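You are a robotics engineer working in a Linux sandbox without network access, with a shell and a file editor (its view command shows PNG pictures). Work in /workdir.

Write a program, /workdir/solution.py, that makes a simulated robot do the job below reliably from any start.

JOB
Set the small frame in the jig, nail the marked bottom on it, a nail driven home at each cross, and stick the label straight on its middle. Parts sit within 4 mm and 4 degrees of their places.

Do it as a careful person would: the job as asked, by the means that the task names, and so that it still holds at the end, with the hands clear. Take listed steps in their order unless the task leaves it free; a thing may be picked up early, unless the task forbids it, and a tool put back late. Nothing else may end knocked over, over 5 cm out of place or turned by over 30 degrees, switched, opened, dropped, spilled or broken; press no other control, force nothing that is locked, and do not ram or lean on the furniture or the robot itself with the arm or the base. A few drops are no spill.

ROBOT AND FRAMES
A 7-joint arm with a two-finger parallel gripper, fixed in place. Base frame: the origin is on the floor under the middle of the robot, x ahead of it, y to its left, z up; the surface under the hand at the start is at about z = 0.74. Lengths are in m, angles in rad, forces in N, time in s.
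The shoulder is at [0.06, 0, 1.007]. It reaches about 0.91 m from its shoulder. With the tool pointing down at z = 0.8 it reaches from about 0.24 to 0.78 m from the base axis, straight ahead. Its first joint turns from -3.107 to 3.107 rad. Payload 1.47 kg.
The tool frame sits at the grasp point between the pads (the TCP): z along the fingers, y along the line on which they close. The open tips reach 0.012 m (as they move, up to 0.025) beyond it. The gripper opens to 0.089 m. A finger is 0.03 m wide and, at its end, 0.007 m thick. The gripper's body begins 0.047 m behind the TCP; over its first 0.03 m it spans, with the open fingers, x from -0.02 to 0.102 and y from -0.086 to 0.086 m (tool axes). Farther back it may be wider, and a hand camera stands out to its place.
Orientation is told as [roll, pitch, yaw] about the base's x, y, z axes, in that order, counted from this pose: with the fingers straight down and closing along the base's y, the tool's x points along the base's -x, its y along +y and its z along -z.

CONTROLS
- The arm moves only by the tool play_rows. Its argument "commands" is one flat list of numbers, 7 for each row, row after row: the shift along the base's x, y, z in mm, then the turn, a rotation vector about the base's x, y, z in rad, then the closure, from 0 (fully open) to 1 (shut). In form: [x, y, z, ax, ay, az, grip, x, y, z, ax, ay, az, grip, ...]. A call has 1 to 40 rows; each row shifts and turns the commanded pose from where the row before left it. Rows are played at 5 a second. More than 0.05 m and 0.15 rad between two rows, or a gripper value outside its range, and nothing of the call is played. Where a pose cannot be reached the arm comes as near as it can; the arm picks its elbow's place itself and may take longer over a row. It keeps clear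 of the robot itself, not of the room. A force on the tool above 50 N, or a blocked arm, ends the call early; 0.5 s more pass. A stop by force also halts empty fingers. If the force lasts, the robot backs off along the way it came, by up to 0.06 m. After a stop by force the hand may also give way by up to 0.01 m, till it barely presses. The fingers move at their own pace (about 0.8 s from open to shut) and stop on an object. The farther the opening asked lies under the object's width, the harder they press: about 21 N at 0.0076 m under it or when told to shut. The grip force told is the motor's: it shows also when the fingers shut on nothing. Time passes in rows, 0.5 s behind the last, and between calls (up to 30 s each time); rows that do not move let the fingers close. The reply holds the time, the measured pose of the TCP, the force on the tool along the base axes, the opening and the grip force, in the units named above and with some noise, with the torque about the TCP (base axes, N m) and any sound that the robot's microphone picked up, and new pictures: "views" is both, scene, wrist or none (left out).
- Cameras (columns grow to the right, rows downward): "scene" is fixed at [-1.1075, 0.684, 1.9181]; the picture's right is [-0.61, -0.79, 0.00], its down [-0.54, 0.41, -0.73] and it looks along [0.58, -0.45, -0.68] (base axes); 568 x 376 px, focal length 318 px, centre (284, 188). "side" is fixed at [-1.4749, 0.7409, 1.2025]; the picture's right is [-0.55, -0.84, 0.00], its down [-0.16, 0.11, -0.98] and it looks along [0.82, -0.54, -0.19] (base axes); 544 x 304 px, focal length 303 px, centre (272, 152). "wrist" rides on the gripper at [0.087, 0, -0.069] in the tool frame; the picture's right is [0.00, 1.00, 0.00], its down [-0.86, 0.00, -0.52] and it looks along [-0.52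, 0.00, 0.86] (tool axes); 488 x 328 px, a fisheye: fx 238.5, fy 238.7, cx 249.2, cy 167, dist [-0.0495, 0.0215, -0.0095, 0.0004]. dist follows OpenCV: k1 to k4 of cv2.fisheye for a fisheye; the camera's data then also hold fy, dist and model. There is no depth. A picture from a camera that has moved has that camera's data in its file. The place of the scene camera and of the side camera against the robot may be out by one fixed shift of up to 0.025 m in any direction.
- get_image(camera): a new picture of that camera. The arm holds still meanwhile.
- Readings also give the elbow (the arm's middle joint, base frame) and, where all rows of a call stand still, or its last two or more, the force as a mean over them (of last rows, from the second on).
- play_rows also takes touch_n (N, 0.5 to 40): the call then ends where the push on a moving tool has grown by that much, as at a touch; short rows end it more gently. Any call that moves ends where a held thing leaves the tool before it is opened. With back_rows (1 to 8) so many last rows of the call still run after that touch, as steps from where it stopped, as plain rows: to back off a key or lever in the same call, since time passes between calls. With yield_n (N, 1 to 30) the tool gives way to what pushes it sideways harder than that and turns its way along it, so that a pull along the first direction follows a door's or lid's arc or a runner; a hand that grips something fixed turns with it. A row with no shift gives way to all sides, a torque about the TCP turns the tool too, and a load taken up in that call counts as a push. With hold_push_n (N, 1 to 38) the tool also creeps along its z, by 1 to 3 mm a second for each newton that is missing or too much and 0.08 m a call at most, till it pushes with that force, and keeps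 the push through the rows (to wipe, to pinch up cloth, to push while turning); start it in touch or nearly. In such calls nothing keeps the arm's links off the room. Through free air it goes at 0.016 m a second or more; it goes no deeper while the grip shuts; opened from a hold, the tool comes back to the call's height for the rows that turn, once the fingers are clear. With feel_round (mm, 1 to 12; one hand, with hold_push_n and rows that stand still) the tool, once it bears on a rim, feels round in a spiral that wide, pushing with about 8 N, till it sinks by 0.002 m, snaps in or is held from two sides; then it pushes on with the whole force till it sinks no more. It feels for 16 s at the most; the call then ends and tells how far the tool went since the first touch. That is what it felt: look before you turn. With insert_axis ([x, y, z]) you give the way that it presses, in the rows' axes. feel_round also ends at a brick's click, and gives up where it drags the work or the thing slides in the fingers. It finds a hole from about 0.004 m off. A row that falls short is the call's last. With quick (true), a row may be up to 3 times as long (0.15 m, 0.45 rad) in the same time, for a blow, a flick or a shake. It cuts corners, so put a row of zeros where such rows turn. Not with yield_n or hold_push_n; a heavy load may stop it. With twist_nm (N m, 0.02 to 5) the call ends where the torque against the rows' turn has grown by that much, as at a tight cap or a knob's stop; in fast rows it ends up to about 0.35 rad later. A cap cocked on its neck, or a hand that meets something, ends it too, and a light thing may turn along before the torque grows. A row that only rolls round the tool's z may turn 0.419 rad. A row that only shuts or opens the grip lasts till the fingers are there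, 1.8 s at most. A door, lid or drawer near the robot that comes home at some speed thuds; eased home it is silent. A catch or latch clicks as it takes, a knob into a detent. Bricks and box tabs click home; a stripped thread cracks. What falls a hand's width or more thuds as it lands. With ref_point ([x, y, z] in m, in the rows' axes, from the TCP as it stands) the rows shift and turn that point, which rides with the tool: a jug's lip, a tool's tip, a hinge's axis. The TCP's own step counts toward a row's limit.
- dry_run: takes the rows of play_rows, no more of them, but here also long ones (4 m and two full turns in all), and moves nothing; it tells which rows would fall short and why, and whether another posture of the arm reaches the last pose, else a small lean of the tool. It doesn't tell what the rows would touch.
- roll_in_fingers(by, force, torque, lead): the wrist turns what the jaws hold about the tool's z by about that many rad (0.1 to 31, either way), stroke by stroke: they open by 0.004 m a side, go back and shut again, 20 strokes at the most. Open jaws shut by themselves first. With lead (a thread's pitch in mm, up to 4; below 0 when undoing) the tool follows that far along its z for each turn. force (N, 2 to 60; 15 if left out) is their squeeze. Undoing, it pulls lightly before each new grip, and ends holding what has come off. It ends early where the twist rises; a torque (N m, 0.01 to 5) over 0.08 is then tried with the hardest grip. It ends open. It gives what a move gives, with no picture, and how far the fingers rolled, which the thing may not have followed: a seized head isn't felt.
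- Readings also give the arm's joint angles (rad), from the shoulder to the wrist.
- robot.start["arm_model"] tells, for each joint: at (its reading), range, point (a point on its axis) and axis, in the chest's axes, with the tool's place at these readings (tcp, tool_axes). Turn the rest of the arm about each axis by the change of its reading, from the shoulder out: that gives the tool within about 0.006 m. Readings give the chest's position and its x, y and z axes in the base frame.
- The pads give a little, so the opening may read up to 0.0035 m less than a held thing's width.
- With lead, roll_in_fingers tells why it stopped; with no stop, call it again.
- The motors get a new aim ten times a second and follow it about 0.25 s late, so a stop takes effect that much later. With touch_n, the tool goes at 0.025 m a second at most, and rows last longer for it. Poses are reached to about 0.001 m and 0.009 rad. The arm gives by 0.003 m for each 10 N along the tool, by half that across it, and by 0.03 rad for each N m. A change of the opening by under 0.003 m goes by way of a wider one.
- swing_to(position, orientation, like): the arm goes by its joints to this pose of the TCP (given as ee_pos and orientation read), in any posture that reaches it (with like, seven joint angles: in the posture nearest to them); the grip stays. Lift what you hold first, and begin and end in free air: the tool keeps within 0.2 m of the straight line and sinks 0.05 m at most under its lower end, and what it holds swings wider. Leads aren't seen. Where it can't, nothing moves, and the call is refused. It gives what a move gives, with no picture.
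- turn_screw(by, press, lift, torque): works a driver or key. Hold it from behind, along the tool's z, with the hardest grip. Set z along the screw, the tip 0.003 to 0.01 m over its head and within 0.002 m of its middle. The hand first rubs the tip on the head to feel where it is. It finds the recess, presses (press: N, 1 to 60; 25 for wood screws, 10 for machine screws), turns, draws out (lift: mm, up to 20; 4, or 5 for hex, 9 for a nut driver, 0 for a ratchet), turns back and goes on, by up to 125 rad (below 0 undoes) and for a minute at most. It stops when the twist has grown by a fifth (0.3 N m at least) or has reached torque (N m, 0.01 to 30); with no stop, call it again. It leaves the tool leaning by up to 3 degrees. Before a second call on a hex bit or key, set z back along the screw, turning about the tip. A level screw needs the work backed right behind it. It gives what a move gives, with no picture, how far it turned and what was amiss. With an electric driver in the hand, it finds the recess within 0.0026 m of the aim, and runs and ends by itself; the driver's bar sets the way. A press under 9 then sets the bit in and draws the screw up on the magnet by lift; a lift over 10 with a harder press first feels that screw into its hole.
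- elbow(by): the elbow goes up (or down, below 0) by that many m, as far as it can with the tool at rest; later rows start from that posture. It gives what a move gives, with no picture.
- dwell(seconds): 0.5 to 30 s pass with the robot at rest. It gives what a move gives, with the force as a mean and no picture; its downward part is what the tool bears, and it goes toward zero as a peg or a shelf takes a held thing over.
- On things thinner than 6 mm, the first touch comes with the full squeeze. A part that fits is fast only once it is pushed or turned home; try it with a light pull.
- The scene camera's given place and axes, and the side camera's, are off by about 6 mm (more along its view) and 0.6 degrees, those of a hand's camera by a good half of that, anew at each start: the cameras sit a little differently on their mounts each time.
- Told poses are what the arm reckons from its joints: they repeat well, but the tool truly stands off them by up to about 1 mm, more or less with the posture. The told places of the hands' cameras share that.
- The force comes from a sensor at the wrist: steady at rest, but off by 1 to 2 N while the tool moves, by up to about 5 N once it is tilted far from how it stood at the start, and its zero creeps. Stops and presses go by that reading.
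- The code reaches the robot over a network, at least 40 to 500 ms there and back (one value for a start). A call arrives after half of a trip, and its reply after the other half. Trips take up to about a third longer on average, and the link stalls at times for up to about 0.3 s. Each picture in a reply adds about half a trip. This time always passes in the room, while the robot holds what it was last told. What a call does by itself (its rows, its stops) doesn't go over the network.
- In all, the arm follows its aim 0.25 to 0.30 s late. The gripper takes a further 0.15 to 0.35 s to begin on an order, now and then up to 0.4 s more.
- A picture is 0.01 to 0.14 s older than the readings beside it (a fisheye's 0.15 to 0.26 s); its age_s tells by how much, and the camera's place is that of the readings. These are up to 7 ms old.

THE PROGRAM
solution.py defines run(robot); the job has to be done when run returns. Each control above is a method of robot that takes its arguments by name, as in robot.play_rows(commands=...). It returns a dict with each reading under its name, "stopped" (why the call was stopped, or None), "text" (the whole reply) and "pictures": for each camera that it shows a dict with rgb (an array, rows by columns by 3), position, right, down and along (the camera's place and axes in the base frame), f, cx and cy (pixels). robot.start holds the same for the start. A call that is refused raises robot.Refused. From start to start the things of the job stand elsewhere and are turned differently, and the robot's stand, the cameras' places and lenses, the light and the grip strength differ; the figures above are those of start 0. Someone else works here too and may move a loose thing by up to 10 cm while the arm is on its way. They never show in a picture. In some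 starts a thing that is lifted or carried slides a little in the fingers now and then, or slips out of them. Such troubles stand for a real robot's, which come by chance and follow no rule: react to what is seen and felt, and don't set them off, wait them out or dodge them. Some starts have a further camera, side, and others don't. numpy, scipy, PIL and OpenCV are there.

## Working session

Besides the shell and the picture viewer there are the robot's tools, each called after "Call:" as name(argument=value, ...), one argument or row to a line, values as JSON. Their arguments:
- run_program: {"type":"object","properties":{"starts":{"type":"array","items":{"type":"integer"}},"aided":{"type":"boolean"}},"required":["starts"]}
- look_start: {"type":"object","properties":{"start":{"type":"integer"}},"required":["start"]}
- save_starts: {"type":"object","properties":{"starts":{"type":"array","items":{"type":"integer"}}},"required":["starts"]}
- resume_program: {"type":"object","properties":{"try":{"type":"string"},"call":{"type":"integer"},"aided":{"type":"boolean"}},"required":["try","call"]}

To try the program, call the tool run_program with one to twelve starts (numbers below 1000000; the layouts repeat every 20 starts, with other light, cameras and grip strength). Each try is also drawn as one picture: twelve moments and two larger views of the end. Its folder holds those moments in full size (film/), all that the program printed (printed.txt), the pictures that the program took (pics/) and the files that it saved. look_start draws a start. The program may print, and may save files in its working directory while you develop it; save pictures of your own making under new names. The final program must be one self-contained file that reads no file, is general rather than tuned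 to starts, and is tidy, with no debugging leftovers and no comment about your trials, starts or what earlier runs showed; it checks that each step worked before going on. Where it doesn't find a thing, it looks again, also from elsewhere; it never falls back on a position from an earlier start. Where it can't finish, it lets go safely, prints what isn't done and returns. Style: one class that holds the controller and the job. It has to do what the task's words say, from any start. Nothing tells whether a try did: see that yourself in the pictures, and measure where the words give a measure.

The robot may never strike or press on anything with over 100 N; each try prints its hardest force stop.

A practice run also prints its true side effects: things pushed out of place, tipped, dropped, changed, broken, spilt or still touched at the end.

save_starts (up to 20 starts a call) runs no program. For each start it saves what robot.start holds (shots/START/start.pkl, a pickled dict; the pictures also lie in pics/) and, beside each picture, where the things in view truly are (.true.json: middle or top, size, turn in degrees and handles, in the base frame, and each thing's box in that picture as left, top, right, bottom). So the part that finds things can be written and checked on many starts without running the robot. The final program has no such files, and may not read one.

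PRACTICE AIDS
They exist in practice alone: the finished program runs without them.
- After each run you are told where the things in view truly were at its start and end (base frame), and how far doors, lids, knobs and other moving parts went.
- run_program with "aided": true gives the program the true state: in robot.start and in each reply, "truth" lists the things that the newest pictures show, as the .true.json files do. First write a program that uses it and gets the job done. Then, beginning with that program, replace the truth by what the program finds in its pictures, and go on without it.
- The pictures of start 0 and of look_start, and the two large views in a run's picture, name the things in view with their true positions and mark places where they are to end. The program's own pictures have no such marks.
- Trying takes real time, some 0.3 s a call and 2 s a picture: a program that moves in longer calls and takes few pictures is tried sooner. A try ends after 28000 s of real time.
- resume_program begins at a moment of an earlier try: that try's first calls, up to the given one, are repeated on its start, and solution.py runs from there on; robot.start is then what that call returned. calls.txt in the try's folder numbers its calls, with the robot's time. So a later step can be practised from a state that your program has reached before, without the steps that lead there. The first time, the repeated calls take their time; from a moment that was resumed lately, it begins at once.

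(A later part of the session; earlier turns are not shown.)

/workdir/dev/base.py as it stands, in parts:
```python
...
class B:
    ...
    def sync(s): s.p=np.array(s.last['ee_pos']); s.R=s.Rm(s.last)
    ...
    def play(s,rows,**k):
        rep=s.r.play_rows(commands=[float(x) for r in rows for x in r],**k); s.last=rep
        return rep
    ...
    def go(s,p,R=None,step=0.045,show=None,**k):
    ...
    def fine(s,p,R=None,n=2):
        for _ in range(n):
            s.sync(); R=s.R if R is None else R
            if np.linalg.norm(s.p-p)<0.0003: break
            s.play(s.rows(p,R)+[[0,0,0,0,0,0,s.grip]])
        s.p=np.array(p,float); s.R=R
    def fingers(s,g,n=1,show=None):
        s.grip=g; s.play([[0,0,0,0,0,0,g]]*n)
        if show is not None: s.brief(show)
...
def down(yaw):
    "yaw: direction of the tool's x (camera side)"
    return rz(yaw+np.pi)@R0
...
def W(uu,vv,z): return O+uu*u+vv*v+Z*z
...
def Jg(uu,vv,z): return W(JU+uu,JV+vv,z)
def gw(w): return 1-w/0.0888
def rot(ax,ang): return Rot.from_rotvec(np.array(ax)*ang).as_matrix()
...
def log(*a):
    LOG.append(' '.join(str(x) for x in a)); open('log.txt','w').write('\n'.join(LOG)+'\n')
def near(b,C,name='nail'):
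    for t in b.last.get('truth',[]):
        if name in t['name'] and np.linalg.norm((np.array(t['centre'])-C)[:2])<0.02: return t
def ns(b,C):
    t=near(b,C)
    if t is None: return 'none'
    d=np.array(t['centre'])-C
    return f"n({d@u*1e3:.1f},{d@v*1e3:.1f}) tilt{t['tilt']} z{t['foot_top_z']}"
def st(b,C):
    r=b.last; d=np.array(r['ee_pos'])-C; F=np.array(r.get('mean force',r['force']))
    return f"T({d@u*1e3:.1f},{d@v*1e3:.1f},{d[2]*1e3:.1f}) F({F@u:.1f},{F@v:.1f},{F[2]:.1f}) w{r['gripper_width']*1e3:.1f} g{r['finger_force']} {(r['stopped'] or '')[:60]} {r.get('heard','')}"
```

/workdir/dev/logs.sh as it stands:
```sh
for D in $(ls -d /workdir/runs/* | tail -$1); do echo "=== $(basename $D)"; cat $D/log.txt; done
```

```bash
cd /workdir; bash dev/logs.sh 1
```

```text
=== 035_start260
0.012 0.0117 0.1
0.008 0.007 0.0
0.005 0.0047 0.0
0.012 0.0117 0.1
0.004 0.0035 0.1
0.012 0.0117 0.0
0.002 0.0012 0.0
0.0 0.0 16.0
0.004 0.0039 0.0
0.0 0.0 15.9
0.006 0.0059 0.1
--- 0.004 0.45 [12, 14, 15] 3 0
load th-0.00 h(0.2,-1.0) L4.3 F(-0.2,0.1,5.2) w3.5 n(1.2,-1.5) t2 z0.804
tilt th0.07 h(-0.4,-0.6) L4.7 F(0.8,-0.2,6.9) w3.5 n(1.2,-1.5) t4 z0.804
tilt th0.14 h(-0.4,-0.0) L4.7 F(1.8,-0.6,7.3) w3.5 n(0.3,-1.0) t4 z0.804
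tilt th0.21 h(0.2,-0.0) L4.8 F(2.6,-0.2,7.9) w3.5 n(0.3,-1.0) t3 z0.804
tilt th0.28 h(-0.7,-0.2) L5.0 F(3.7,0.1,8.1) w3.5 n(-1.1,-1.3) t3 z0.804
tilt th0.34 h(-1.4,0.0) L5.2 F(3.9,-0.6,7.8) w3.5 n(-1.9,-0.8) t7 z0.803
tilt th0.41 h(0.2,0.2) L6.0 F(3.7,-0.1,7.6) w3.5 n(-2.8,-0.4) t15 z0.803
tilt th0.45 h(1.6,0.5) L11.0 F(1.5,0.4,4.0) w3.1 n(-4.2,-0.7) t25 z0.801
ready th0.45 h(0.9,0.4) L11.9 F(3.7,0.6,7.9) w3.1 n(-5.0,-0.2) t23 z0.801
12 th0.45 h(2.7,-0.5) L14.9 F(3.8,0.5,7.8) w3.1 n(-4.2,-0.7) t27 z0.801
14 th0.46 h(3.4,-0.3) L16.4 F(4.4,0.1,11.6) w3.1 n(-4.2,-0.7) t29 z0.801
15 th0.46 h(3.8,-0.3) L16.7 F(3.5,-0.1,12.6) w3.1 n(-4.2,-0.7) t30 z0.801
hold th0.46 h(3.6,-0.2) L16.8 F(3.3,-0.1,12.6) w3.1 n(-4.2,-0.7) t30 z0.801
rel th0.45 h(-21.2,0.0) L-17.4 F(-0.1,0.2,0.2) w30.0 n(-11.3,-1.2) t83 z0.801
--- 0.004 0.55 [13, 16] 3 0
load th0.01 h(-1.0,-0.1) L4.1 F(0.3,-0.2,5.6) w3.1 n(-0.6,-0.5) t0 z0.804
tilt th0.08 h(-0.9,0.4) L3.8 F(0.0,-0.3,6.7) w3.5 n(-0.6,-0.5) t1 z0.804
tilt th0.15 h(-0.2,-0.1) L4.4 F(1.0,-0.3,7.1) w3.5 n(-0.0,0.3) t3 z0.804
tilt th0.22 h(-0.7,0.1) L4.6 F(1.7,-0.0,6.1) w3.5 n(-0.6,-0.5) t3 z0.804
tilt th0.29 h(0.2,-0.1) L4.6 F(2.5,-0.1,7.5) w3.5 n(-0.6,-0.5) t6 z0.804
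tilt th0.36 h(0.3,0.1) L6.3 F(3.0,0.0,7.4) w3.5 n(-2.8,-0.1) t15 z0.803
tilt th0.42 h(1.4,-0.2) L10.7 F(1.7,0.4,3.8) w3.1 n(-4.2,-0.3) t21 z0.801
tilt th0.49 h(2.9,-0.0) L12.8 F(5.9,0.4,7.8) w3.1 n(-4.2,-0.3) t23 z0.801
tilt th0.54 h(3.7,-0.3) L14.9 F(11.7,0.0,9.2) w3.5 n(-3.4,-0.9) t24 z0.801
ready th0.54 h(0.1,-0.1) L14.1 F(14.3,0.4,11.6) w4.7 n(-5.0,0.3) t17 z0.801
13 th0.54 h(3.4,-0.1) L16.7 F(15.1,0.2,11.8) w3.9 n(-4.2,-0.3) t24 z0.801
16 th0.54 h(5.7,0.3) L23.6 F(8.3,0.3,4.7) w3.1 n(-2.8,-0.1) t29 z0.801
hold th0.54 h(5.4,0.4) L23.3 F(8.2,0.3,4.6) w3.1 n(-2.8,-0.1) t29 z0.801
rel th0.55 h(-34.2,0.3) L-24.4 F(0.0,0.0,0.3) w30.0 n(1.2,6.9) t86 z0.802
--- 0.004 0.65 [14, 18, 20] 3 0
load th0.00 h(0.3,0.2) L4.2 F(0.4,-0.4,5.2) w3.5 n(0.4,-0.3) t4 z0.804
tilt th0.08 h(-0.3,-0.0) L4.3 F(0.2,0.2,5.7) w3.1 n(-0.6,0.1) t3 z0.804
tilt th0.15 h(-0.3,-0.3) L4.5 F(0.8,0.0,6.2) w3.5 n(-1.0,-0.8) t3 z0.804
tilt th0.22 h(-0.5,-0.1) L4.9 F(1.8,-0.0,6.7) w3.5 n(-1.0,-0.8) t4 z0.804
tilt th0.28 h(-0.6,0.0) L5.2 F(3.0,-0.2,8.1) w3.5 n(-1.0,-0.8) t6 z0.803
tilt th0.35 h(-0.2,0.1) L5.9 F(2.9,0.0,7.3) w3.5 n(-2.8,-0.1) t12 z0.803
tilt th0.42 h(3.9,-0.2) L14.0 F(1.6,0.4,3.9) w3.5 n(-5.0,-0.2) t29 z0.798
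tilt th0.49 h(2.2,0.3) L17.8 F(-0.2,0.1,0.4) w3.5 n(-9.1,0.4) t32 z0.795
tilt th0.56 h(4.4,-0.1) L24.0 F(-0.2,0.8,2.4) w3.5 n(-12.3,0.6) t36 z0.791
tilt th0.63 h(2.9,-0.2) L24.8 F(4.7,-0.2,8.7) w3.5 n(-15.8,-0.1) t40 z0.792
tilt th0.65 h(-0.6,-0.0) L25.0 F(5.2,0.0,9.7) w3.5 n(-19.9,0.5) t41 z0.793
ready th0.65 h(-0.6,-0.0) L25.0 F(5.3,0.1,9.8) w3.5 n(-19.9,0.5) t41 z0.793
14 th0.66 h(-0.6,-0.0) L25.0 F(5.6,0.5,12.0) w3.5 n(-19.9,0.5) t42 z0.793
18 th0.66 h(-0.2,-0.0) L25.2 F(6.8,0.0,16.8) w3.5 n(-19.9,0.5) t42 z0.793
20 th0.67 h(-0.0,-0.1) L25.4 F(6.9,0.0,19.7) w3.5 n(-19.9,0.5) t42 z0.793
hold th0.67 h(-0.0,-0.1) L25.4 F(6.6,0.0,19.8) w3.5 n(-19.9,0.5) t42 z0.793
rel th0.65 h(-28.5,-0.3) L-6.7 F(-0.3,0.3,0.2) w30.0 none
```

```bash
cd /workdir; cat dev/base.py > solution.py; cat >> solution.py <<'EOF'
def run(robot):
    b=B(robot); b.brief=lambda *a:None; b.truth=lambda *a:None
    R=down(a+np.pi/2); L=0.008; off=-R[:,2]*(0.0232-L)
    N=W(0.5448,-0.0853+0.02,0.7866)+off
    b.grip=gw(0.012)
    b.go(N+Z*0.06,R); b.go(N-R[:,2]*0.02,R); b.fine(N,R)
    def f(w,n=4):
        t=b.last['time_s']; b.fingers(gw(w),n); return f"{w*1e3:.1f}:{b.last['gripper_width']*1e3:.1f}/{b.last['finger_force']}({b.last['time_s']-t:.1f}s)"
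    for w in (0.005,0.0045,0.004,0.0035,0.003,0.002,0.001):
        f(0.012); log(f(w),f(w))
    for w in (0.003,0.0035,0.004,0.0045,0.005,0.006):
        f(0.012); log(f(0),f(w),f(w))
    f(0.012); log(f(0))
    for w in np.arange(0.0005,0.006,0.0005): log(f(w,1))
    f(0.012)
    # wedge on the nail in its hole: tilt, with fixed opening
    b.go(N+Z*0.05,R)
    # board edge 6 mm / hammer handle 20 mm stiffness
    H=W(0.608,-0.210,0.79); R=down(a); b.grip=gw(0.05); b.go(H+Z*0.1,R); b.go(H+Z*0.01,R)
    for w in (0.022,0.018,0.015,0.012,0.008,0.0):
        f(0.04); log(f(w))
    f(0.05); b.go(H+Z*0.1,R)
EOF
```

```text
(no output)
```

Call:
resume_program(
  try="026_start260",
  call=48,
  aided=true,
)

```text
start 260: the program ran to its end; ended at 204 s after 80 calls; force stops 0; side effects: none; picture: runs/036_start260/film.png
truly, at the start (base frame, m): small frame middle [0.034, 0.636, 0.763], turned -62.0 degrees; marked bottom middle [0.154, 0.748, 0.788], turned -45.0 degrees; paper label middle [0.655, 0.373, 0.816], turned -27.0 degrees; peen hammer middle [0.436, 0.17, 0.788], turned -45.0 degrees
truly, at the end (base frame, m): small frame middle [0.324, 0.495, 0.775], turned -45.0 degrees; marked bottom middle [0.325, 0.495, 0.801], turned -45.0 degrees; paper label middle [0.655, 0.373, 0.816], turned -27.0 degrees; peen hammer middle [0.436, 0.169, 0.788], turned -45.0 degrees; label feeder middle [0.679, 0.42, 0.777], turned -27.0 degrees
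```

```bash
cd /workdir; bash dev/logs.sh 1
```

```text
=== 036_start260
5.0:5.1/0.0(1.8s) 5.0:5.1/0.0(1.4s)
4.5:4.7/0.0(1.8s) 4.5:4.7/0.1(1.4s)
4.0:3.5/0.1(1.8s) 4.0:3.5/0.1(1.3s)
3.5:3.5/0.0(1.8s) 3.5:3.5/0.2(1.4s)
3.0:3.1/16.8(1.6s) 3.0:3.1/16.9(1.4s)
2.0:3.1/16.8(2.4s) 2.0:3.1/16.7(1.4s)
1.0:3.1/17.1(1.7s) 1.0:3.1/16.7(1.4s)
0.0:3.1/16.9(1.8s) 3.0:3.1/7.2(1.3s) 3.0:3.1/7.1(1.4s)
0.0:3.1/17.1(1.8s) 3.5:3.1/5.4(1.4s) 3.5:3.1/5.3(1.3s)
0.0:3.1/17.2(1.8s) 4.0:3.1/3.9(1.3s) 4.0:3.1/3.8(1.4s)
0.0:3.1/17.1(2.0s) 4.5:3.1/1.8(1.4s) 4.5:3.1/2.2(1.3s)
0.0:3.1/17.2(2.0s) 5.0:3.1/2.0(1.3s) 5.0:3.1/1.7(1.4s)
0.0:3.1/17.2(1.8s) 6.0:6.6/0.1(1.9s) 6.0:6.6/0.0(1.3s)
0.0:3.1/16.9(1.8s)
0.5:3.1/16.9(0.8s)
1.0:3.1/17.5(0.8s)
1.5:3.1/16.7(0.7s)
2.0:3.1/9.0(1.3s)
2.5:3.1/8.7(0.8s)
3.0:3.1/7.0(1.3s)
3.5:3.1/7.1(0.8s)
4.0:3.1/3.5(1.3s)
4.5:3.1/3.5(0.7s)
5.0:3.1/2.2(1.3s)
5.5:4.7/0.0(1.5s)
22.0:21.8/0.2(1.9s)
18.0:20.3/6.4(2.3s)
15.0:20.3/15.5(2.0s)
12.0:20.3/19.6(2.3s)
8.0:20.3/19.9(2.0s)
0.0:20.3/19.5(1.9s)
```

```bash
cd /workdir; cat > dev/exp4.py <<'EOF'

def test(b,cases,verbose=1):
    for n,((i,j),(L,TH,G,Fs,hold,rel)) in enumerate(zip([(0,1),(1,1),(-1,1),(0,-1),(1,-1),(-1,-1)],cases)):
        C=Jg(0.082*i,0.0023+0.0545*j-0.001*j,0.804+0.0256)
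        rad=np.array([C[0]-0.06,C[1],0]); rad/=np.linalg.norm(rad); tan=np.cross(Z,rad); e=-rad
        R=down(np.arctan2(rad[1],rad[0])-np.pi/2)
        off=-R[:,2]*(0.0232-L); log('---',L,TH,G,Fs,hold,rel)
        N=W(0.5448+0.042*i,-0.0853+0.02*j,0.7866)+off
        b.grip=gw(0.012)
        b.go(N+Z*0.06,R); b.go(N-R[:,2]*0.02,R); b.fine(N,R)
        b.fingers(1,3)
        b.go(b.p+Z*0.015,step=0.01); b.go(N+Z*0.07)
        C=C+off
        b.go(C+Z*0.03); b.go(C+Z*0.004,views='wrist'); 
        t=near(b,C)
        if t is None: log('lost'); continue
        gap=t['foot_top_z'][0]-0.804; C=C+Z*(b.last['ee_pos'][2]-C[2]-gap)
        b.fine(C+Z*0.001)
        def state():
            Rm=b.Rm(b.last); Q=np.array(b.last['ee_pos'])+0.0232*Rm[:,2]; Lh=(0.8296-Q[2])/-Rm[2,2]
            y=Rm[:,1]*np.sign(Rm[:,1]@e)
            return Q-Lh*Rm[:,2]-y*max(0,b.last['gripper_width']-0.0033)/2,Lh,np.arcsin(-Rm[:,2]@e),np.array(b.last.get('mean force',b.last['force']))
        P=state()[0]
        def still(): return [[0,0,0,0,0,0,b.grip]]*2
        b.play([[0,0,-1,0,0,0,1]]+[[*(-rad*0.3)[:2],-1.1,0,0,0,1]]*4+still())
        def show(tag):
            h,Lh,th,F=state(); t=near(b,C); s='none'
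            if t: d=np.array(t['centre'])-P; s=f"n({d@e*1e3:.1f},{d@tan*1e3:.1f}) t{t['tilt']} z{t['foot_top_z'][0]}"
            log(f"{tag} th{th:.2f} h({(h-P)@e*1e3:.1f},{(h-P)@tan*1e3:.1f}) L{Lh*1e3:.1f} F({F@e:.1f},{F@tan:.1f},{F[2]:.1f}) w{b.last['gripper_width']*1e3:.1f} g{b.last['finger_force']}",s,(b.last['stopped'] or '')[:50])
        def step(Fz,dth,he=0,gain=0.8,dz=0,de=0,n=2):
            h,Lh,th,F=state(); dF=Fz-F[2]
            m=(P+e*he-h)*1000*gain*[1,1,0]-rad*0.19*dF-Z*(dF/1.45+dz)+e*de
            b.play([[*(m/n),*(-tan*dth/n),b.grip]]*n+still(),ref_point=[float(x) for x in h-np.array(b.last['ee_pos'])])
        def squeeze(G):
            c=b.last['gripper_width']+0.002-G/3400
            b.grip=gw(c) if G<15 else 1; b.play(still())
        step(6.5,0,-0.002)
        if n<verbose: show('load')
        step(7,0.05,-0.005,dz=0.4)
        for k in range(20):
            if n<verbose: show('tilt')
            h,Lh,th,F=state()
            if th>TH-0.03: break
            if th>0.25 and b.last['finger_force']>G+2: squeeze(max(G,np.interp(th,[0.25,0.45],[14,9])))
            step(9,min(0.1,TH-th),np.interp(th,[0.3,TH-0.1],[-0.005,-0.001]))
        step(9.3,0,-0.0005); show('ready')
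        for Fz in Fs:
            if Fz<0: squeeze(-Fz); show('sq'); continue
            step(Fz,0,gain=0,n=3); show(Fz)
        if hold: b.last=b.r.dwell(seconds=hold); show('hold')
        b.sync(); b.fingers(gw(0.03),2);  b.sync(); b.go(b.p+Z*0.04); show('rel')
        b.go(b.p+Z*0.02,R)
EOF
cat dev/base.py dev/exp4.py > solution.py; cat >> solution.py <<'EOF'
def run(robot):
    b=B(robot); b.brief=lambda *a:None; b.truth=lambda *a:None
    test(b,[(0.004,0.7,10,[12,14,15],3,0),(0.005,0.7,10,[14,-17,18,21],3,0),(0.005,0.8,10,[-17,15,20],3,0)],2)
EOF
```

```text
(no output)
```

Call:
resume_program(
  try="026_start260",
  call=48,
  aided=true,
)

```text
start 260: the program ran to its end; ended at 210 s after 90 calls; force stops 0; side effects: none; picture: runs/037_start260/film.png
truly, at the start (base frame, m): small frame middle [0.034, 0.636, 0.763], turned -62.0 degrees; marked bottom middle [0.154, 0.748, 0.788], turned -45.0 degrees; paper label middle [0.655, 0.373, 0.816], turned -27.0 degrees; peen hammer middle [0.436, 0.17, 0.788], turned -45.0 degrees
truly, at the end (base frame, m): small frame middle [0.324, 0.495, 0.775], turned -45.0 degrees; marked bottom middle [0.323, 0.492, 0.801], turned -45.0 degrees; wire nail middle [0.33, 0.658, 0.741], turned 162.0 degrees; wire nail middle [0.365, 0.544, 0.804], turned -48.0 degrees; wire nail middle [0.425, 0.484, 0.804], turned -46.0 degrees; paper label middle [0.655, 0.373, 0.816], turned -27.0 degrees; leaflet middle [0.48, 0.782, 0.873], turned -48.0 degrees; peen hammer middle [0.436, 0.17, 0.788], turned -45.0 degrees; label feeder middle [0.679, 0.42, 0.777], turned -27.0 degrees
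```

```bash
cd /workdir; bash dev/logs.sh 1
```

```text
=== 037_start260
--- 0.004 0.7 10 [12, 14, 15] 3 0
load th0.00 h(-1.6,0.0) L4.2 F(0.0,-0.1,6.2) w3.1 g16.7 n(-1.6,-0.7) t1 z0.804 
tilt th0.06 h(-3.8,0.1) L4.8 F(1.0,-0.1,6.6) w3.5 g17.7 n(-2.4,-0.2) t6 z0.804 
tilt th0.15 h(-4.7,0.3) L4.9 F(2.2,-0.0,9.3) w3.9 g17.1 n(-2.4,-0.2) t7 z0.803 
tilt th0.25 h(-5.1,0.2) L5.0 F(3.3,-0.3,8.8) w4.3 g18.0 n(-3.3,0.3) t8 z0.803 
tilt th0.35 h(-0.5,-1.0) L14.7 F(0.2,-0.5,4.6) w3.1 g8.9 n(-6.0,-0.5) t23 z0.801 
tilt th0.45 h(-0.2,0.6) L18.5 F(1.6,-0.1,3.9) w3.1 g10.1 n(-6.9,0.0) t25 z0.801 
tilt th0.55 h(1.4,0.2) L23.2 F(1.6,-0.0,4.2) w3.1 g8.8 n(-8.2,-0.3) t33 z0.801 
tilt th0.66 h(1.1,0.3) L25.1 F(3.8,-0.0,7.1) w3.1 g9.4 n(-10.5,-0.2) t38 z0.801 
tilt th0.70 h(0.4,0.3) L25.8 F(3.9,-0.0,7.7) w3.1 g8.6 n(-12.7,-0.1) t41 z0.802 
ready th0.70 h(-0.2,0.1) L26.0 F(4.9,0.3,9.9) w3.1 g8.7 n(-14.1,-0.5) t41 z0.802 
12 th0.70 h(-0.2,0.2) L26.0 F(3.3,-0.1,10.5) w3.1 g9.1 n(-14.1,-0.5) t41 z0.802 
14 th0.71 h(0.1,0.2) L26.2 F(4.8,-0.2,13.3) w3.1 g9.2 n(-14.1,-0.5) t41 z0.802 
15 th0.71 h(0.1,0.2) L26.2 F(5.7,-0.2,14.7) w3.1 g8.2 n(-14.1,-0.5) t41 z0.802 
hold th0.71 h(0.1,0.2) L26.2 F(5.7,-0.2,14.7) w3.1 g8.8 n(-14.1,-0.5) t41 z0.802 
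rel th0.69 h(-32.4,-0.7) L-11.8 F(-0.2,0.0,0.1) w30.0 g0.0 n(-10.7,3.4) t83 z0.801 
--- 0.005 0.7 10 [14, -17, 18, 21] 3 0
load th0.00 h(-2.1,0.2) L5.9 F(0.1,-0.1,6.7) w3.1 g17.2 n(-1.1,-0.6) t2 z0.804 
tilt th0.05 h(-3.4,0.1) L6.2 F(2.5,-0.0,7.6) w3.5 g17.5 n(-1.9,0.0) t5 z0.804 
tilt th0.15 h(-3.7,-0.4) L7.0 F(3.1,0.1,8.9) w3.5 g16.9 n(-3.9,-1.0) t3 z0.804 
tilt th0.25 h(-3.4,0.2) L10.5 F(0.9,0.0,3.5) w3.1 g17.4 n(-6.9,0.1) t15 z0.802 
tilt th0.35 h(-3.9,0.2) L11.7 F(3.8,-0.1,7.9) w3.1 g16.9 n(-8.3,-0.1) t17 z0.801 
tilt th0.45 h(-1.3,-0.3) L16.8 F(1.5,0.1,4.2) w3.1 g8.8 n(-8.3,-0.1) t24 z0.801 
tilt th0.55 h(0.2,0.6) L21.6 F(1.6,0.4,3.9) w3.1 g8.7 n(-9.1,0.5) t33 z0.801 
tilt th0.65 h(1.7,0.0) L24.6 F(2.4,0.4,5.5) w3.1 g9.1 n(-10.5,0.3) t39 z0.801 
tilt th0.70 h(1.5,0.4) L26.1 F(2.2,-0.1,7.2) w3.1 g8.9 n(-12.7,0.7) t42 z0.801 
ready th0.70 h(1.2,0.4) L26.2 F(4.4,0.2,9.1) w3.1 g8.9 n(-13.3,-0.1) t42 z0.801 
14 th0.71 h(1.2,0.4) L26.5 F(5.9,0.5,13.9) w3.1 g9.3 n(-13.3,-0.1) t42 z0.801 
sq th0.71 h(1.2,0.4) L26.5 F(5.9,0.7,13.9) w3.1 g16.7 n(-13.3,-0.1) t42 z0.801 
18 th0.71 h(1.3,0.4) L26.6 F(5.8,-0.3,16.1) w3.1 g16.8 n(-13.3,-0.1) t43 z0.801 
21 th0.72 h(1.5,0.3) L26.8 F(5.8,0.9,19.7) w3.1 g16.9 n(-13.3,-0.1) t43 z0.801 
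hold th0.72 h(1.5,0.3) L26.8 F(5.8,0.9,19.6) w3.1 g17.3 n(-13.3,-0.1) t43 z0.801 
rel th0.70 h(-27.8,0.2) L-6.1 F(-0.2,0.3,0.4) w30.0 g0.3 n(-9.3,1.9) t83 z0.801 
--- 0.005 0.8 10 [-17, 15, 20] 3 0
ready th0.80 h(-0.6,0.4) L26.9 F(4.8,0.6,9.1) w3.1 g9.2 none 
sq th0.80 h(-0.3,0.4) L27.1 F(4.0,0.5,8.8) w3.1 g16.8 none 
15 th0.81 h(-0.1,0.4) L27.3 F(3.6,1.0,13.1) w3.1 g17.4 none 
20 th0.82 h(0.3,0.5) L27.6 F(5.4,0.6,18.9) w3.1 g16.4 none 
hold th0.82 h(0.2,0.6) L27.6 F(5.2,0.8,18.9) w3.1 g17.6 none 
rel th0.79 h(-30.9,0.3) L-7.0 F(-0.3,0.0,0.0) w30.0 g0.5 none 
```

```bash
cd /workdir; tail -n +21 runs/027_start20/log.txt | cut -c1-140 | head -60; tail -32 runs/027_start20/solution.py | cut -c1-200
```

```text
--- A
slip T(-0.3,-1.5,-6.0) F(0.4,-1.5,6.0) w3.3 g25.2   n(0.3,-0.7) tilt3 z[0.798, 0.824]
slip T(-0.5,1.0,-6.4) F(0.6,-0.3,10.0) w3.3 g25.0   n(-0.4,0.0) tilt5 z[0.797, 0.824]
slip T(-0.6,2.4,-6.9) F(0.6,0.8,13.1) w3.3 g24.9   n(0.3,0.7) tilt8 z[0.797, 0.824]
rel n(-1.1,12.0) tilt85 z[0.8, 0.806]
--- B
15 T(-0.6,-2.3,-6.5) F(0.8,-1.2,11.0) w3.3 g24.9   n(-1.1,-2.1) tilt2 z[0.804, 0.83]
16 T(-0.7,-2.2,-6.5) F(0.8,-1.0,11.2) w3.3 g25.3   n(-1.1,-2.1) tilt2 z[0.804, 0.83]
17 T(-0.8,-2.2,-6.5) F(0.7,-1.0,11.0) w3.3 g24.7   n(-1.1,-2.1) tilt2 z[0.804, 0.83]
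18 T(-0.6,-2.3,-6.7) F(0.6,0.1,11.3) w3.3 g24.7   n(-1.1,-2.1) tilt3 z[0.802, 0.829]
slip T(-0.3,-1.7,-15.3) F(0.7,0.2,13.3) w3.3 g25.2   n(-0.4,-1.4) tilt1 z[0.802, 0.829]
rel n(-0.4,-1.4) tilt1 z[0.803, 0.829]
--- C
7 T(-0.5,0.3,-2.6) F(0.5,-0.7,10.5) w3.3 g24.7   n(-0.4,0.1) tilt3 z[0.804, 0.83]
8 T(-0.5,0.3,-2.6) F(0.6,-0.6,10.3) w3.3 g24.6   n(-0.4,0.1) tilt3 z[0.804, 0.83]
9 T(-1.1,0.3,-3.9) F(1.1,-0.5,10.2) w3.3 g24.8   n(-0.4,0.1) tilt3 z[0.802, 0.829]
unl T(-0.5,-0.4,-4.1) F(0.3,0.3,6.7) w3.3 g24.7   n(-0.4,0.1) tilt3 z[0.804, 0.83] {'name': 'marked bottom', 'centre': [0.317, 0.487, 0.801]
unl T(-0.3,-0.4,-4.0) F(0.2,-0.2,3.5) w3.3 g24.3   n(-0.4,0.1) tilt3 z[0.804, 0.83] {'name': 'marked bottom', 'centre': [0.317, 0.487, 0.801
unl T(-0.2,-1.1,-4.1) F(-0.0,0.5,2.3) w3.3 g25.0   n(0.3,-0.6) tilt4 z[0.804, 0.83] {'name': 'marked bottom', 'centre': [0.317, 0.487, 0.801
unl T(-0.1,-0.7,-2.9) F(0.2,-0.1,0.2) w3.3 g24.8   n(-0.4,0.1) tilt4 z[0.805, 0.831] {'name': 'marked bottom', 'centre': [0.317, 0.487, 0.80
unl T(-0.0,-0.8,-0.6) F(0.3,-0.2,0.1) w3.3 g24.2   n(0.3,-0.6) tilt4 z[0.807, 0.834] {'name': 'marked bottom', 'centre': [0.317, 0.487, 0.80
unl T(-0.0,-0.8,1.3) F(0.1,-0.0,0.2) w3.3 g24.6   n(0.3,-0.6) tilt4 z[0.809, 0.836] {'name': 'marked bottom', 'centre': [0.317, 0.487, 0.801
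unl T(0.1,-0.9,3.4) F(0.4,-0.1,0.2) w3.3 g24.6   n(0.3,-0.6) tilt4 z[0.811, 0.838] {'name': 'marked bottom', 'centre': [0.317, 0.487, 0.801]
rel none
--- E
1 T(-0.8,0.6,0.1) F(0.0,-0.5,10.7) w3.3 g25.5   n(-0.4,0.1) tilt2 z[0.804, 0.83]
2 T(-0.9,0.5,0.1) F(-0.1,0.2,10.7) w3.3 g25.0   n(-0.4,0.1) tilt3 z[0.804, 0.83]
3 T(-0.8,0.7,-0.2) F(-0.1,-0.5,12.1) w3.6 g25.0   n(-0.4,0.1) tilt3 z[0.802, 0.829]
rel n(-1.1,0.8) tilt3 z[0.802, 0.829]
side T(-2.1,0.4,0.1) F(-0.2,0.1,-0.1) w0.0 g22.8   n(-1.1,0.8) tilt3 z[0.802, 0.829]
side T(-3.0,0.1,-0.1) F(0.0,-0.1,-0.1) w0.0 g22.6   n(-1.1,0.8) tilt3 z[0.802, 0.829]
side T(-5.0,0.6,-0.1) F(0.0,-0.1,-0.0) w0.0 g22.8   n(-1.1,0.8) tilt3 z[0.802, 0.829]
side T(-6.1,-0.1,-0.1) F(0.1,0.2,0.0) w0.0 g22.5   n(-1.1,0.8) tilt3 z[0.802, 0.829]
side T(-8.2,0.3,-0.1) F(0.0,0.2,0.1) w0.0 g23.4   n(-14.5,0.1) tilt88 z[0.803, 0.808]
side T(-9.1,-0.0,-0.1) F(-0.0,-0.1,0.2) w0.0 g22.3   n(-14.5,0.1) tilt88 z[0.803, 0.808]
side T(-11.5,0.3,-0.3) F(-0.1,-0.0,0.6) w0.0 g22.4   n(-14.5,0.1) tilt88 z[0.803, 0.808]
rel n(-14.5,0.1) tilt88 z[0.803, 0.808]
--- F
jab T(-0.5,3.9,-6.7) F(0.5,1.4,12.2) w3.3 g24.8   n(-0.4,3.0) tilt9 z[0.802, 0.829]
rel n(-0.4,3.0) tilt9 z[0.802, 0.829]
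        b.go(b.p+Z*0.015,step=0.01); b.go(N+Z*0.07)
        C=Jg(0.082*i,-0.002+0.0545*j,0.804+0.0256)+off
        b.go(C+Z*0.03); b.go(C+Z*0.004,views='wrist'); b.fine(C+Z*0.001)
        if near(b,C) is None: log('lost'); continue
        if mode=='F':
            b.fine(C+Z*0.025); b.play([[0,0,-20,0,0,0,1]]*2+still); log('jab',st(b,C),ns(b,C))
        else:
            b.play([[*(-v*0.4)[:2],-1.6,0,0,0,1]]*4+still); z0=b.last['ee_pos'][2]
            for k in range(20):
                b.play([[*(-v*0.12)[:2],-0.5,0,0,0,1]]+still)
                F=b.last['mean force'][2]
                if F>10.2: log(k,st(b,C),ns(b,C))
                if near(b,C)['foot_top_z'][0]<0.8025: break
        if mode=='A':
            for k in range(3): b.play([[0,0,-2,0,0,0,1]]*2+still); log('slip',st(b,C),ns(b,C))
        if mode=='B': b.play([[0,0,-10,0,0,0,1]]+still); log('slip',st(b,C),ns(b,C))
        if mode=='C':
            for k in range(7):
                b.play([[*(v*(0.4 if k<4 else 0))[:2],2,0,0,0,1]]+still); log('unl',st(b,C),ns(b,C),near(b,Jg(0,0,0),'bottom'))
            b.play([[0,0,-5,0,0,0,1]]+still)
        b.sync(); b.fingers(gw(0.012),2);  b.sync(); b.go(C+Z*0.03); log('rel',ns(b,C))
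        if mode=='D':
            b.fingers(1,1); P=C+Z*(L-0.001)+u*0.003; b.fine(P+Z*0.002)
            for k in range(14):
                b.play([[*(-v*0.6)[:2],-2,0,0,0,1]]*2+still); log('press',st(b,P),ns(b,C))
                if b.last['stopped'] or b.last['mean force'][2]>42: break
            b.sync(); b.go(b.p+Z*0.06); b.sync(); log('rel',ns(b,C))
        if mode=='E':
            b.fingers(1,1); P=C+Z*0.002+u*0.013; b.go(P+Z*0.02); b.fine(P)
            for k in range(7):
                b.play([[*(-u*1.5)[:2],0,0,0,0,1]]+still); log('side',st(b,P),ns(b,C))
            b.sync(); b.go(b.p+Z*0.04); log('rel',ns(b,C))
```

```bash
cd /workdir; cat dev/base.py > solution.py; cat >> solution.py <<'EOF'
def run(robot):
    b=B(robot); b.brief=lambda *a:None; b.truth=lambda *a:None
    for i,(be,x,hh) in zip((0,1,-1),[(0.5,0.002,0.008),(0.6,0.002,0.007),(0.7,0.003,0.007)]):
        R=rot(u,be)@down(a+np.pi/2)   # tips outward
        H=W(0.5448+0.042*i,-0.0853-0.02,0.7866)
        U=H+v*x-Z*hh
        N=U-R[:,0]*0.015-R[:,2]*0.0232
        b.grip=gw(0.012); b.go(N+Z*0.08,R); b.go(N+Z*0.02,R); b.go(N+Z*0.005,R); b.go(N,R,step=0.002,touch_n=2); log('at',st(b,N)); b.fine(N,R)
        b.fingers(1,3); log('shut',st(b,N))
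        b.go(b.p+Z*0.015,step=0.01); b.go(N+Z*0.07)
        d=N-H
        C=Jg(0.082*i,0.0023-0.0535,0.8296)+d; P=C-d
        b.go(C+Z*0.03); b.go(C+Z*0.003,views='wrist'); log(st(b,C),ns(b,P))
        for k in range(8):
            b.play([[*(-v*0.25*(k>0))[:2],-1.0,0,0,0,1]]*2+[[0,0,0,0,0,0,1]]*2); log(k,st(b,C),ns(b,P))
        b.sync(); b.fingers(gw(0.014),2);  b.sync(); b.go(b.p+Z*0.04); log('rel',ns(b,P))
EOF
```

```text
(no output)
```

Call:
resume_program(
  try="026_start260",
  call=48,
  aided=true,
)

```text
start 260: the program ran to its end; ended at 159 s after 63 calls; force stops 1, the hardest at 50 N; side effects: none; picture: runs/038_start260/film.png
truly, at the start (base frame, m): small frame middle [0.034, 0.636, 0.763], turned -62.0 degrees; marked bottom middle [0.154, 0.748, 0.788], turned -45.0 degrees; paper label middle [0.655, 0.373, 0.816], turned -27.0 degrees; peen hammer middle [0.436, 0.17, 0.788], turned -45.0 degrees
truly, at the end (base frame, m): small frame middle [0.324, 0.495, 0.775], turned -45.0 degrees; marked bottom middle [0.325, 0.494, 0.801], turned -45.0 degrees; wire nail middle [0.435, 0.318, 0.774], turned -45.0 degrees; wire nail middle [0.288, 0.483, 0.805], turned -139.0 degrees; wire nail middle [0.464, 0.346, 0.774], turned -45.0 degrees; wire nail middle [0.493, 0.316, 0.774], turned -45.0 degrees; wire nail middle [0.523, 0.287, 0.774], turned -45.0 degrees; paper label middle [0.655, 0.373, 0.816], turned -27.0 degrees; peen hammer middle [0.44, 0.172, 0.788], turned -48.0 degrees; leaflet middle [0.48, 0.782, 0.873], turned -48.0 degrees
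```

```bash
cd /workdir; bash dev/logs.sh 1
```

```text
=== 038_start260
at T(0.1,0.0,2.5) F(-0.3,0.1,0.5) w11.7 g0.1 stopped in row 3: the force on the tool changed by as much a 
shut T(-1.3,-0.7,1.6) F(-2.1,-4.4,10.8) w1.6 g15.6  
T(-0.5,0.8,1.8) F(-0.2,0.9,1.5) w1.6 g15.8   n(0.3,1.2) tilt2 z[0.804, 0.83]
0 T(-0.0,0.5,1.5) F(0.0,-0.4,5.6) w1.6 g15.9   n(0.3,1.2) tilt1 z[0.804, 0.83]
1 T(0.0,0.9,1.1) F(-0.0,0.1,7.2) w1.6 g16.3   n(0.3,1.2) tilt1 z[0.804, 0.83]
2 T(-0.6,0.1,0.3) F(-0.0,0.1,8.2) w1.6 g16.2   n(0.3,1.2) tilt2 z[0.804, 0.83]
3 T(-0.1,-0.6,-1.6) F(0.1,-0.1,8.1) w1.6 g15.7   n(0.3,-0.2) tilt3 z[0.804, 0.83]
4 T(-0.7,-0.7,-2.3) F(0.1,-0.2,10.2) w1.6 g15.8   n(-0.4,0.5) tilt5 z[0.803, 0.83]
5 T(-0.1,-2.1,-6.5) F(0.0,-0.7,8.9) w1.6 g15.8   n(0.3,-1.6) tilt10 z[0.803, 0.83]
6 T(-0.4,-2.3,-7.2) F(0.2,-1.6,9.8) w1.6 g15.6   n(0.3,-1.6) tilt13 z[0.803, 0.83]
7 T(0.5,-4.6,-13.3) F(0.6,-1.5,5.0) w0.0 g14.0   n(-2.5,-3.1) tilt35 z[0.803, 0.827]
rel none
at T(0.2,-0.1,4.0) F(0.1,-1.8,1.3) w12.5 g0.2 stopped in row 2: the force on the tool changed by as much a 
shut T(-2.7,0.0,3.1) F(-4.3,-10.5,20.1) w3.5 g16.7  
T(-0.1,2.8,1.1) F(0.7,0.4,3.9) w3.1 g17.0   n(1.0,0.5) tilt5 z[0.804, 0.83]
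0 T(-1.0,2.7,-0.6) F(-0.0,0.7,5.3) w1.6 g16.5   n(-0.4,0.5) tilt3 z[0.804, 0.83]
1 T(-0.9,2.9,-0.9) F(-0.1,-0.6,8.9) w1.6 g16.6   n(0.3,1.2) tilt2 z[0.804, 0.83]
2 T(-0.8,1.9,-3.3) F(-0.3,0.1,7.3) w1.6 g16.3   n(-0.4,0.5) tilt5 z[0.804, 0.83]
3 T(-0.7,1.2,-5.3) F(-0.2,-0.0,7.8) w1.6 g16.1   n(-0.4,-0.9) tilt9 z[0.803, 0.83]
4 T(-0.7,1.0,-6.7) F(-0.1,-0.8,8.3) w1.6 g16.3   n(-0.4,-0.9) tilt10 z[0.803, 0.83]
5 T(-0.5,-0.5,-9.6) F(-0.2,-1.2,7.9) w1.6 g16.0   n(-0.4,-2.3) tilt20 z[0.803, 0.829]
6 T(-1.1,-0.8,-11.2) F(0.2,-1.6,9.2) w1.6 g15.7   n(-0.4,-3.8) tilt24 z[0.803, 0.829]
7 T(-1.0,-0.9,-11.3) F(0.2,-3.3,13.0) w1.6 g16.5   n(-0.4,-3.8) tilt24 z[0.803, 0.829]
rel none
at T(1.9,-2.0,10.7) F(0.1,-0.1,0.3) w12.5 g0.0 stopped in row 2: the force on the tool changed by as much a 
shut T(-2.1,4.8,18.7) F(-0.0,0.2,0.5) w0.0 g14.5  
T(-0.1,-0.1,3.1) F(-0.1,0.4,0.7) w0.0 g14.4   none
0 T(-0.2,-0.1,0.9) F(-0.1,-0.0,0.3) w0.0 g13.7   none
1 T(-0.1,0.1,-1.2) F(-0.2,0.1,0.4) w0.0 g14.3   none
2 T(-0.3,-1.1,-3.4) F(-0.1,0.1,0.4) w0.0 g14.8   none
3 T(-0.3,-1.2,-5.1) F(-0.1,0.1,0.2) w0.0 g14.7   none
4 T(-0.3,-2.0,-6.7) F(-0.2,0.3,0.2) w0.0 g14.0   none
5 T(-0.3,-3.0,-8.8) F(-0.2,0.1,0.4) w0.0 g14.3   none
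6 T(-0.6,-3.0,-10.3) F(-0.1,-0.2,1.5) w0.0 g14.7   none
7 T(-0.6,-3.0,-10.4) F(0.3,-1.3,5.3) w0.0 g14.1   none
rel none
```

```bash
cd /workdir; cat dev/base.py > solution.py; cat >> solution.py <<'EOF'
def run(robot):
    b=B(robot); b.brief=lambda *a:None; b.truth=lambda *a:None
    still=[[0,0,0,0,0,0,1]]*2
    R=down(a+np.pi/2)
    for (i,j),(mode,Fh) in zip([(0,1),(1,1),(-1,1),(0,-1),(1,-1),(-1,-1)],[('side',12.3),('press',12.3),('side',9),('press',12.3)]):
        L=0.006; off=-R[:,2]*(0.0232-L); log('---',mode,Fh)
        N=W(0.5448+0.042*i,-0.0853+0.02*j,0.7866)+off
        b.grip=gw(0.012)
        b.go(N+Z*0.06,R); b.go(N-R[:,2]*0.02,R); b.fine(N,R)
        b.fingers(1,3)
        b.go(b.p+Z*0.015,step=0.01); b.go(N+Z*0.07)
        C=Jg(0.082*i,0.0023+0.0545*j-0.002*j,0.804+0.0256)+off
        b.go(C+Z*0.03); b.go(C+Z*0.004,views='wrist'); 
        t=near(b,C)
        if t is None: log('lost'); continue
        gap=t['foot_top_z'][0]-0.804; C=C+Z*(b.last['ee_pos'][2]-C[2]-gap)
        b.fine(C+Z*0.001); rad=np.array([C[0]-0.06,C[1],0]); rad/=np.linalg.norm(rad)
        b.play([[0,0,-1,0,0,0,1]]+[[*(-rad*0.45)[:2],-1.6,0,0,0,1]]*4+still)
        def to(F,g=1):
            d=(F-b.last.get('mean force',b.last['force'])[2])/1.45
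            b.play([[*(-rad*0.14*d)[:2],-d/2,0,0,0,g]]*2+[[0,0,0,0,0,0,g]]*2)
        for k in range(10):
            to(min(12.5,b.last['mean force'][2]+1.2))
            if near(b,C)['foot_top_z'][0]<0.8025: break
        log('bit',st(b,C),ns(b,C))
        for k in range(4):
            to(Fh); b.last=b.r.dwell(seconds=10); log('hold',st(b,C),ns(b,C))
        if mode=='side':
            for k in range(8):
                b.play([[*(u*0.8)[:2],0,0,0,0,1]]+still); log('side',st(b,C),ns(b,C))
        b.sync(); b.fingers(gw(0.012),2);  b.sync(); b.go(C+Z*0.03); log('rel',ns(b,C))
        if mode=='press':
            t=near(b,C); b.fingers(1,1); P=np.array([*t['centre'][:2],t['foot_top_z'][1]+0.0232])+u*0.003; b.go(P+Z*0.005); b.fine(P+Z*0.001)
            b.play([[0,0,-1,0,0,0,1]]*2+still)
            for F in (8,14,20,26,32,38,44):
                to(F); b.last=b.r.dwell(seconds=2); log('press',st(b,P),ns(b,C))
            b.last=b.r.dwell(seconds=10); log('press',st(b,P),ns(b,C))
            to(20); to(2); b.sync(); b.go(b.p+Z*0.06); b.sync(); log('rel',ns(b,C))
EOF
```

```text
(no output)
```

Call:
resume_program(
  try="024_start20",
  call=48,
  aided=true,
)

```text
start 20: the program ran to its end; ended at 479 s after 165 calls; force stops 0; side effects: none; picture: runs/039_start20/film.png
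truly, at the start (base frame, m): small frame middle [0.034, 0.636, 0.763], turned -62.0 degrees; marked bottom middle [0.154, 0.748, 0.788], turned -45.0 degrees; paper label middle [0.655, 0.373, 0.816], turned -27.0 degrees; peen hammer middle [0.436, 0.17, 0.788], turned -45.0 degrees
truly, at the end (base frame, m): small frame middle [0.324, 0.493, 0.775], turned -45.0 degrees; marked bottom middle [0.323, 0.492, 0.801], turned -46.0 degrees; wire nail middle [0.435, 0.318, 0.774], turned -45.0 degrees; wire nail middle [0.495, 0.258, 0.774], turned -45.0 degrees; wire nail middle [0.303, 0.589, 0.811], turned -45.0 degrees; wire nail middle [0.362, 0.531, 0.81], turned -45.0 degrees; wire nail middle [0.421, 0.476, 0.8], turned -45.0 degrees; paper label middle [0.655, 0.373, 0.816], turned -27.0 degrees; peen hammer middle [0.436, 0.17, 0.788], turned -45.0 degrees; leaflet middle [0.48, 0.782, 0.873], turned -48.0 degrees; label feeder middle [0.679, 0.42, 0.777], turned -27.0 degrees
```

```bash
cd /workdir; bash dev/logs.sh 1
```

```text
=== 039_start20
--- side 12.3
bit T(0.5,-0.1,-0.9) F(0.0,-0.5,12.4) w3.3 g24.8   n(0.3,-0.2) tilt2 z[0.802, 0.829]
hold T(0.7,-0.0,-2.4) F(-0.3,-0.1,11.3) w3.3 g25.4   n(0.3,-0.2) tilt2 z[0.801, 0.827]
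hold T(0.7,-0.3,-3.6) F(-0.3,0.5,9.8) w3.3 g24.8   n(0.3,-0.2) tilt3 z[0.8, 0.826]
hold T(0.9,-0.3,-4.7) F(-0.1,0.3,10.7) w3.3 g25.5   n(0.3,-0.2) tilt3 z[0.799, 0.825]
hold T(0.7,-0.5,-5.9) F(0.6,0.3,10.7) w3.3 g25.2   n(0.3,-0.2) tilt3 z[0.798, 0.824]
side T(0.9,-0.7,-6.0) F(-0.5,1.9,9.1) w3.3 g25.0   n(0.3,-0.2) tilt3 z[0.798, 0.824]
side T(1.1,-0.8,-6.1) F(-1.4,2.0,8.9) w3.3 g25.0   n(0.3,-0.2) tilt3 z[0.797, 0.824]
side T(1.4,-0.7,-6.1) F(-2.3,1.7,9.0) w3.3 g24.4   n(0.3,-0.2) tilt4 z[0.797, 0.824]
side T(1.4,-0.7,-6.2) F(-2.6,1.6,9.0) w3.3 g24.9   n(0.3,-0.2) tilt4 z[0.797, 0.824]
side T(1.5,-0.7,-6.3) F(-3.5,1.3,9.2) w3.3 g24.8   n(0.3,-0.2) tilt4 z[0.797, 0.824]
side T(1.8,-0.9,-6.3) F(-4.8,2.8,8.5) w3.3 g25.0   n(1.0,-0.9) tilt4 z[0.797, 0.824]
side T(1.8,-0.9,-6.4) F(-4.7,2.7,8.5) w3.3 g25.2   n(1.0,-0.9) tilt4 z[0.797, 0.824]
side T(2.1,-0.9,-6.3) F(-5.7,2.9,8.4) w3.3 g24.7   n(1.0,-0.9) tilt5 z[0.797, 0.824]
rel n(0.3,-0.2) tilt3 z[0.797, 0.824]
--- press 12.3
bit T(-0.2,-0.0,-0.7) F(0.6,-0.1,11.6) w3.3 g25.3   n(-0.4,0.6) tilt3 z[0.802, 0.829]
hold T(-0.3,0.2,-1.9) F(0.6,0.3,10.7) w3.3 g25.1   n(-0.4,0.6) tilt3 z[0.801, 0.828]
hold T(-0.3,-0.2,-3.0) F(0.5,0.6,9.7) w3.3 g24.6   n(-0.4,0.6) tilt4 z[0.8, 0.826]
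hold T(-0.4,-0.2,-4.0) F(0.4,0.1,10.6) w3.3 g25.0   n(-0.4,0.6) tilt4 z[0.799, 0.825]
hold T(-0.3,-0.8,-5.2) F(0.2,1.2,10.3) w3.3 g25.1   n(-0.4,0.6) tilt5 z[0.798, 0.824]
rel n(-0.4,0.6) tilt4 z[0.798, 0.824]
press T(-0.1,-0.1,-0.6) F(0.4,-2.1,7.7) w0.0 g22.7   n(-0.4,2.0) tilt3 z[0.797, 0.823]
press T(0.0,0.1,-1.1) F(0.5,-3.3,12.7) w0.0 g22.4   n(-0.4,2.0) tilt2 z[0.797, 0.823]
press T(0.5,-0.2,-1.6) F(0.2,-3.9,18.4) w0.0 g22.5   n(-0.4,2.0) tilt2 z[0.796, 0.822]
press T(0.0,-0.1,-2.4) F(0.6,-4.5,24.0) w0.0 g22.0   n(-0.4,2.0) tilt2 z[0.795, 0.822]
press T(0.5,-0.4,-3.2) F(0.5,-4.1,29.4) w0.0 g22.9   n(-0.4,2.0) tilt2 z[0.794, 0.821]
press T(0.3,-0.1,-5.5) F(0.4,-5.9,34.3) w0.0 g22.4   n(-0.4,2.0) tilt2 z[0.792, 0.819]
press T(0.3,-0.3,-8.0) F(0.9,-5.6,39.0) w0.0 g22.3   n(-1.1,2.7) tilt2 z[0.79, 0.816]
press T(0.3,-0.6,-10.9) F(0.6,-4.0,36.6) w0.0 g22.3   n(-1.1,2.7) tilt4 z[0.787, 0.813]
rel n(-0.4,2.0) tilt4 z[0.787, 0.813]
--- side 9
bit T(-0.3,-0.0,-0.2) F(0.7,-0.2,12.3) w3.3 g24.9   n(0.3,-0.2) tilt2 z[0.802, 0.829]
hold T(-0.1,-0.4,-1.4) F(-0.1,0.8,9.0) w3.3 g24.9   n(-0.4,-0.9) tilt2 z[0.801, 0.828]
hold T(-0.2,-0.4,-2.2) F(0.1,0.3,7.9) w3.3 g24.8   n(-0.4,-0.9) tilt2 z[0.8, 0.827]
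hold T(-0.2,-0.4,-3.0) F(0.0,0.2,7.3) w3.3 g24.5   n(-0.4,-0.9) tilt2 z[0.8, 0.826]
hold T(0.0,-0.7,-3.8) F(-0.4,1.3,7.7) w3.3 g24.9   n(-0.4,-0.9) tilt3 z[0.799, 0.825]
side T(0.1,-0.6,-3.9) F(-1.3,0.3,7.2) w3.3 g25.0   n(-0.4,-0.9) tilt3 z[0.799, 0.825]
side T(0.6,-0.8,-4.0) F(-2.3,1.5,6.5) w3.3 g24.9   n(0.3,-1.6) tilt3 z[0.799, 0.825]
side T(0.9,-1.0,-4.2) F(-2.8,1.8,6.4) w3.3 g24.2   n(0.3,-1.6) tilt3 z[0.798, 0.825]
side T(1.2,-0.9,-4.3) F(-3.5,1.5,6.5) w3.3 g25.3   n(1.0,-0.9) tilt3 z[0.798, 0.825]
side T(1.3,-1.0,-4.4) F(-3.7,1.5,6.8) w3.3 g25.0   n(1.0,-0.9) tilt3 z[0.798, 0.825]
side T(1.6,-1.0,-4.5) F(-4.5,1.3,6.5) w3.3 g25.0   n(1.0,-0.9) tilt4 z[0.798, 0.825]
side T(1.6,-1.6,-4.4) F(-6.3,2.5,4.7) w3.3 g24.8   n(1.0,-2.3) tilt4 z[0.798, 0.825]
side T(1.6,-1.6,-4.5) F(-6.3,2.4,4.7) w3.3 g24.9   n(1.0,-2.3) tilt4 z[0.798, 0.825]
rel n(0.3,-1.6) tilt2 z[0.798, 0.825]
--- press 12.3
bit T(-0.7,0.1,-1.1) F(0.1,-0.1,10.2) w3.6 g25.1   n(0.3,0.2) tilt4 z[0.802, 0.829]
hold T(-0.4,-0.5,-3.1) F(-0.1,0.8,11.1) w3.3 g25.3   n(0.3,0.2) tilt5 z[0.801, 0.828]
hold T(-0.3,-0.7,-4.1) F(0.1,1.6,10.1) w3.3 g25.2   n(0.3,0.2) tilt5 z[0.8, 0.827]
hold T(0.0,-0.8,-5.4) F(-0.4,1.6,9.8) w3.3 g24.7   n(0.3,0.2) tilt5 z[0.799, 0.825]
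hold T(-0.0,-0.9,-6.7) F(-0.1,1.0,11.4) w3.3 g24.8   n(0.3,0.2) tilt5 z[0.798, 0.824]
rel n(0.3,0.2) tilt5 z[0.798, 0.824]
press T(0.1,0.0,0.3) F(-0.1,-3.3,7.6) w0.0 g22.8   n(0.3,1.6) tilt4 z[0.798, 0.824]
press T(0.0,0.4,-0.4) F(0.4,-3.7,13.6) w0.0 g22.7   n(0.3,1.6) tilt4 z[0.797, 0.824]
press T(-0.4,0.2,-0.8) F(0.6,-5.0,19.6) w0.0 g23.0   n(0.3,1.6) tilt4 z[0.797, 0.823]
press T(-0.2,0.2,-1.7) F(0.8,-4.5,25.0) w0.0 g22.8   n(0.3,1.6) tilt5 z[0.796, 0.823]
press T(-0.2,0.2,-3.0) F(1.1,-6.0,30.8) w0.0 g23.0   n(0.3,1.6) tilt5 z[0.795, 0.822]
press T(0.2,0.2,-5.3) F(1.0,-5.8,34.4) w0.0 g22.9   n(0.3,1.6) tilt5 z[0.793, 0.819]
press T(1.2,0.1,-18.9) F(0.7,3.2,20.2) w0.0 g23.0   n(1.0,2.3) tilt6 z[0.779, 0.805]
press T(1.2,-0.2,-18.9) F(0.7,2.6,20.4) w0.0 g23.0   n(1.0,2.3) tilt6 z[0.779, 0.805]
rel n(1.7,1.6) tilt5 z[0.779, 0.805]
```

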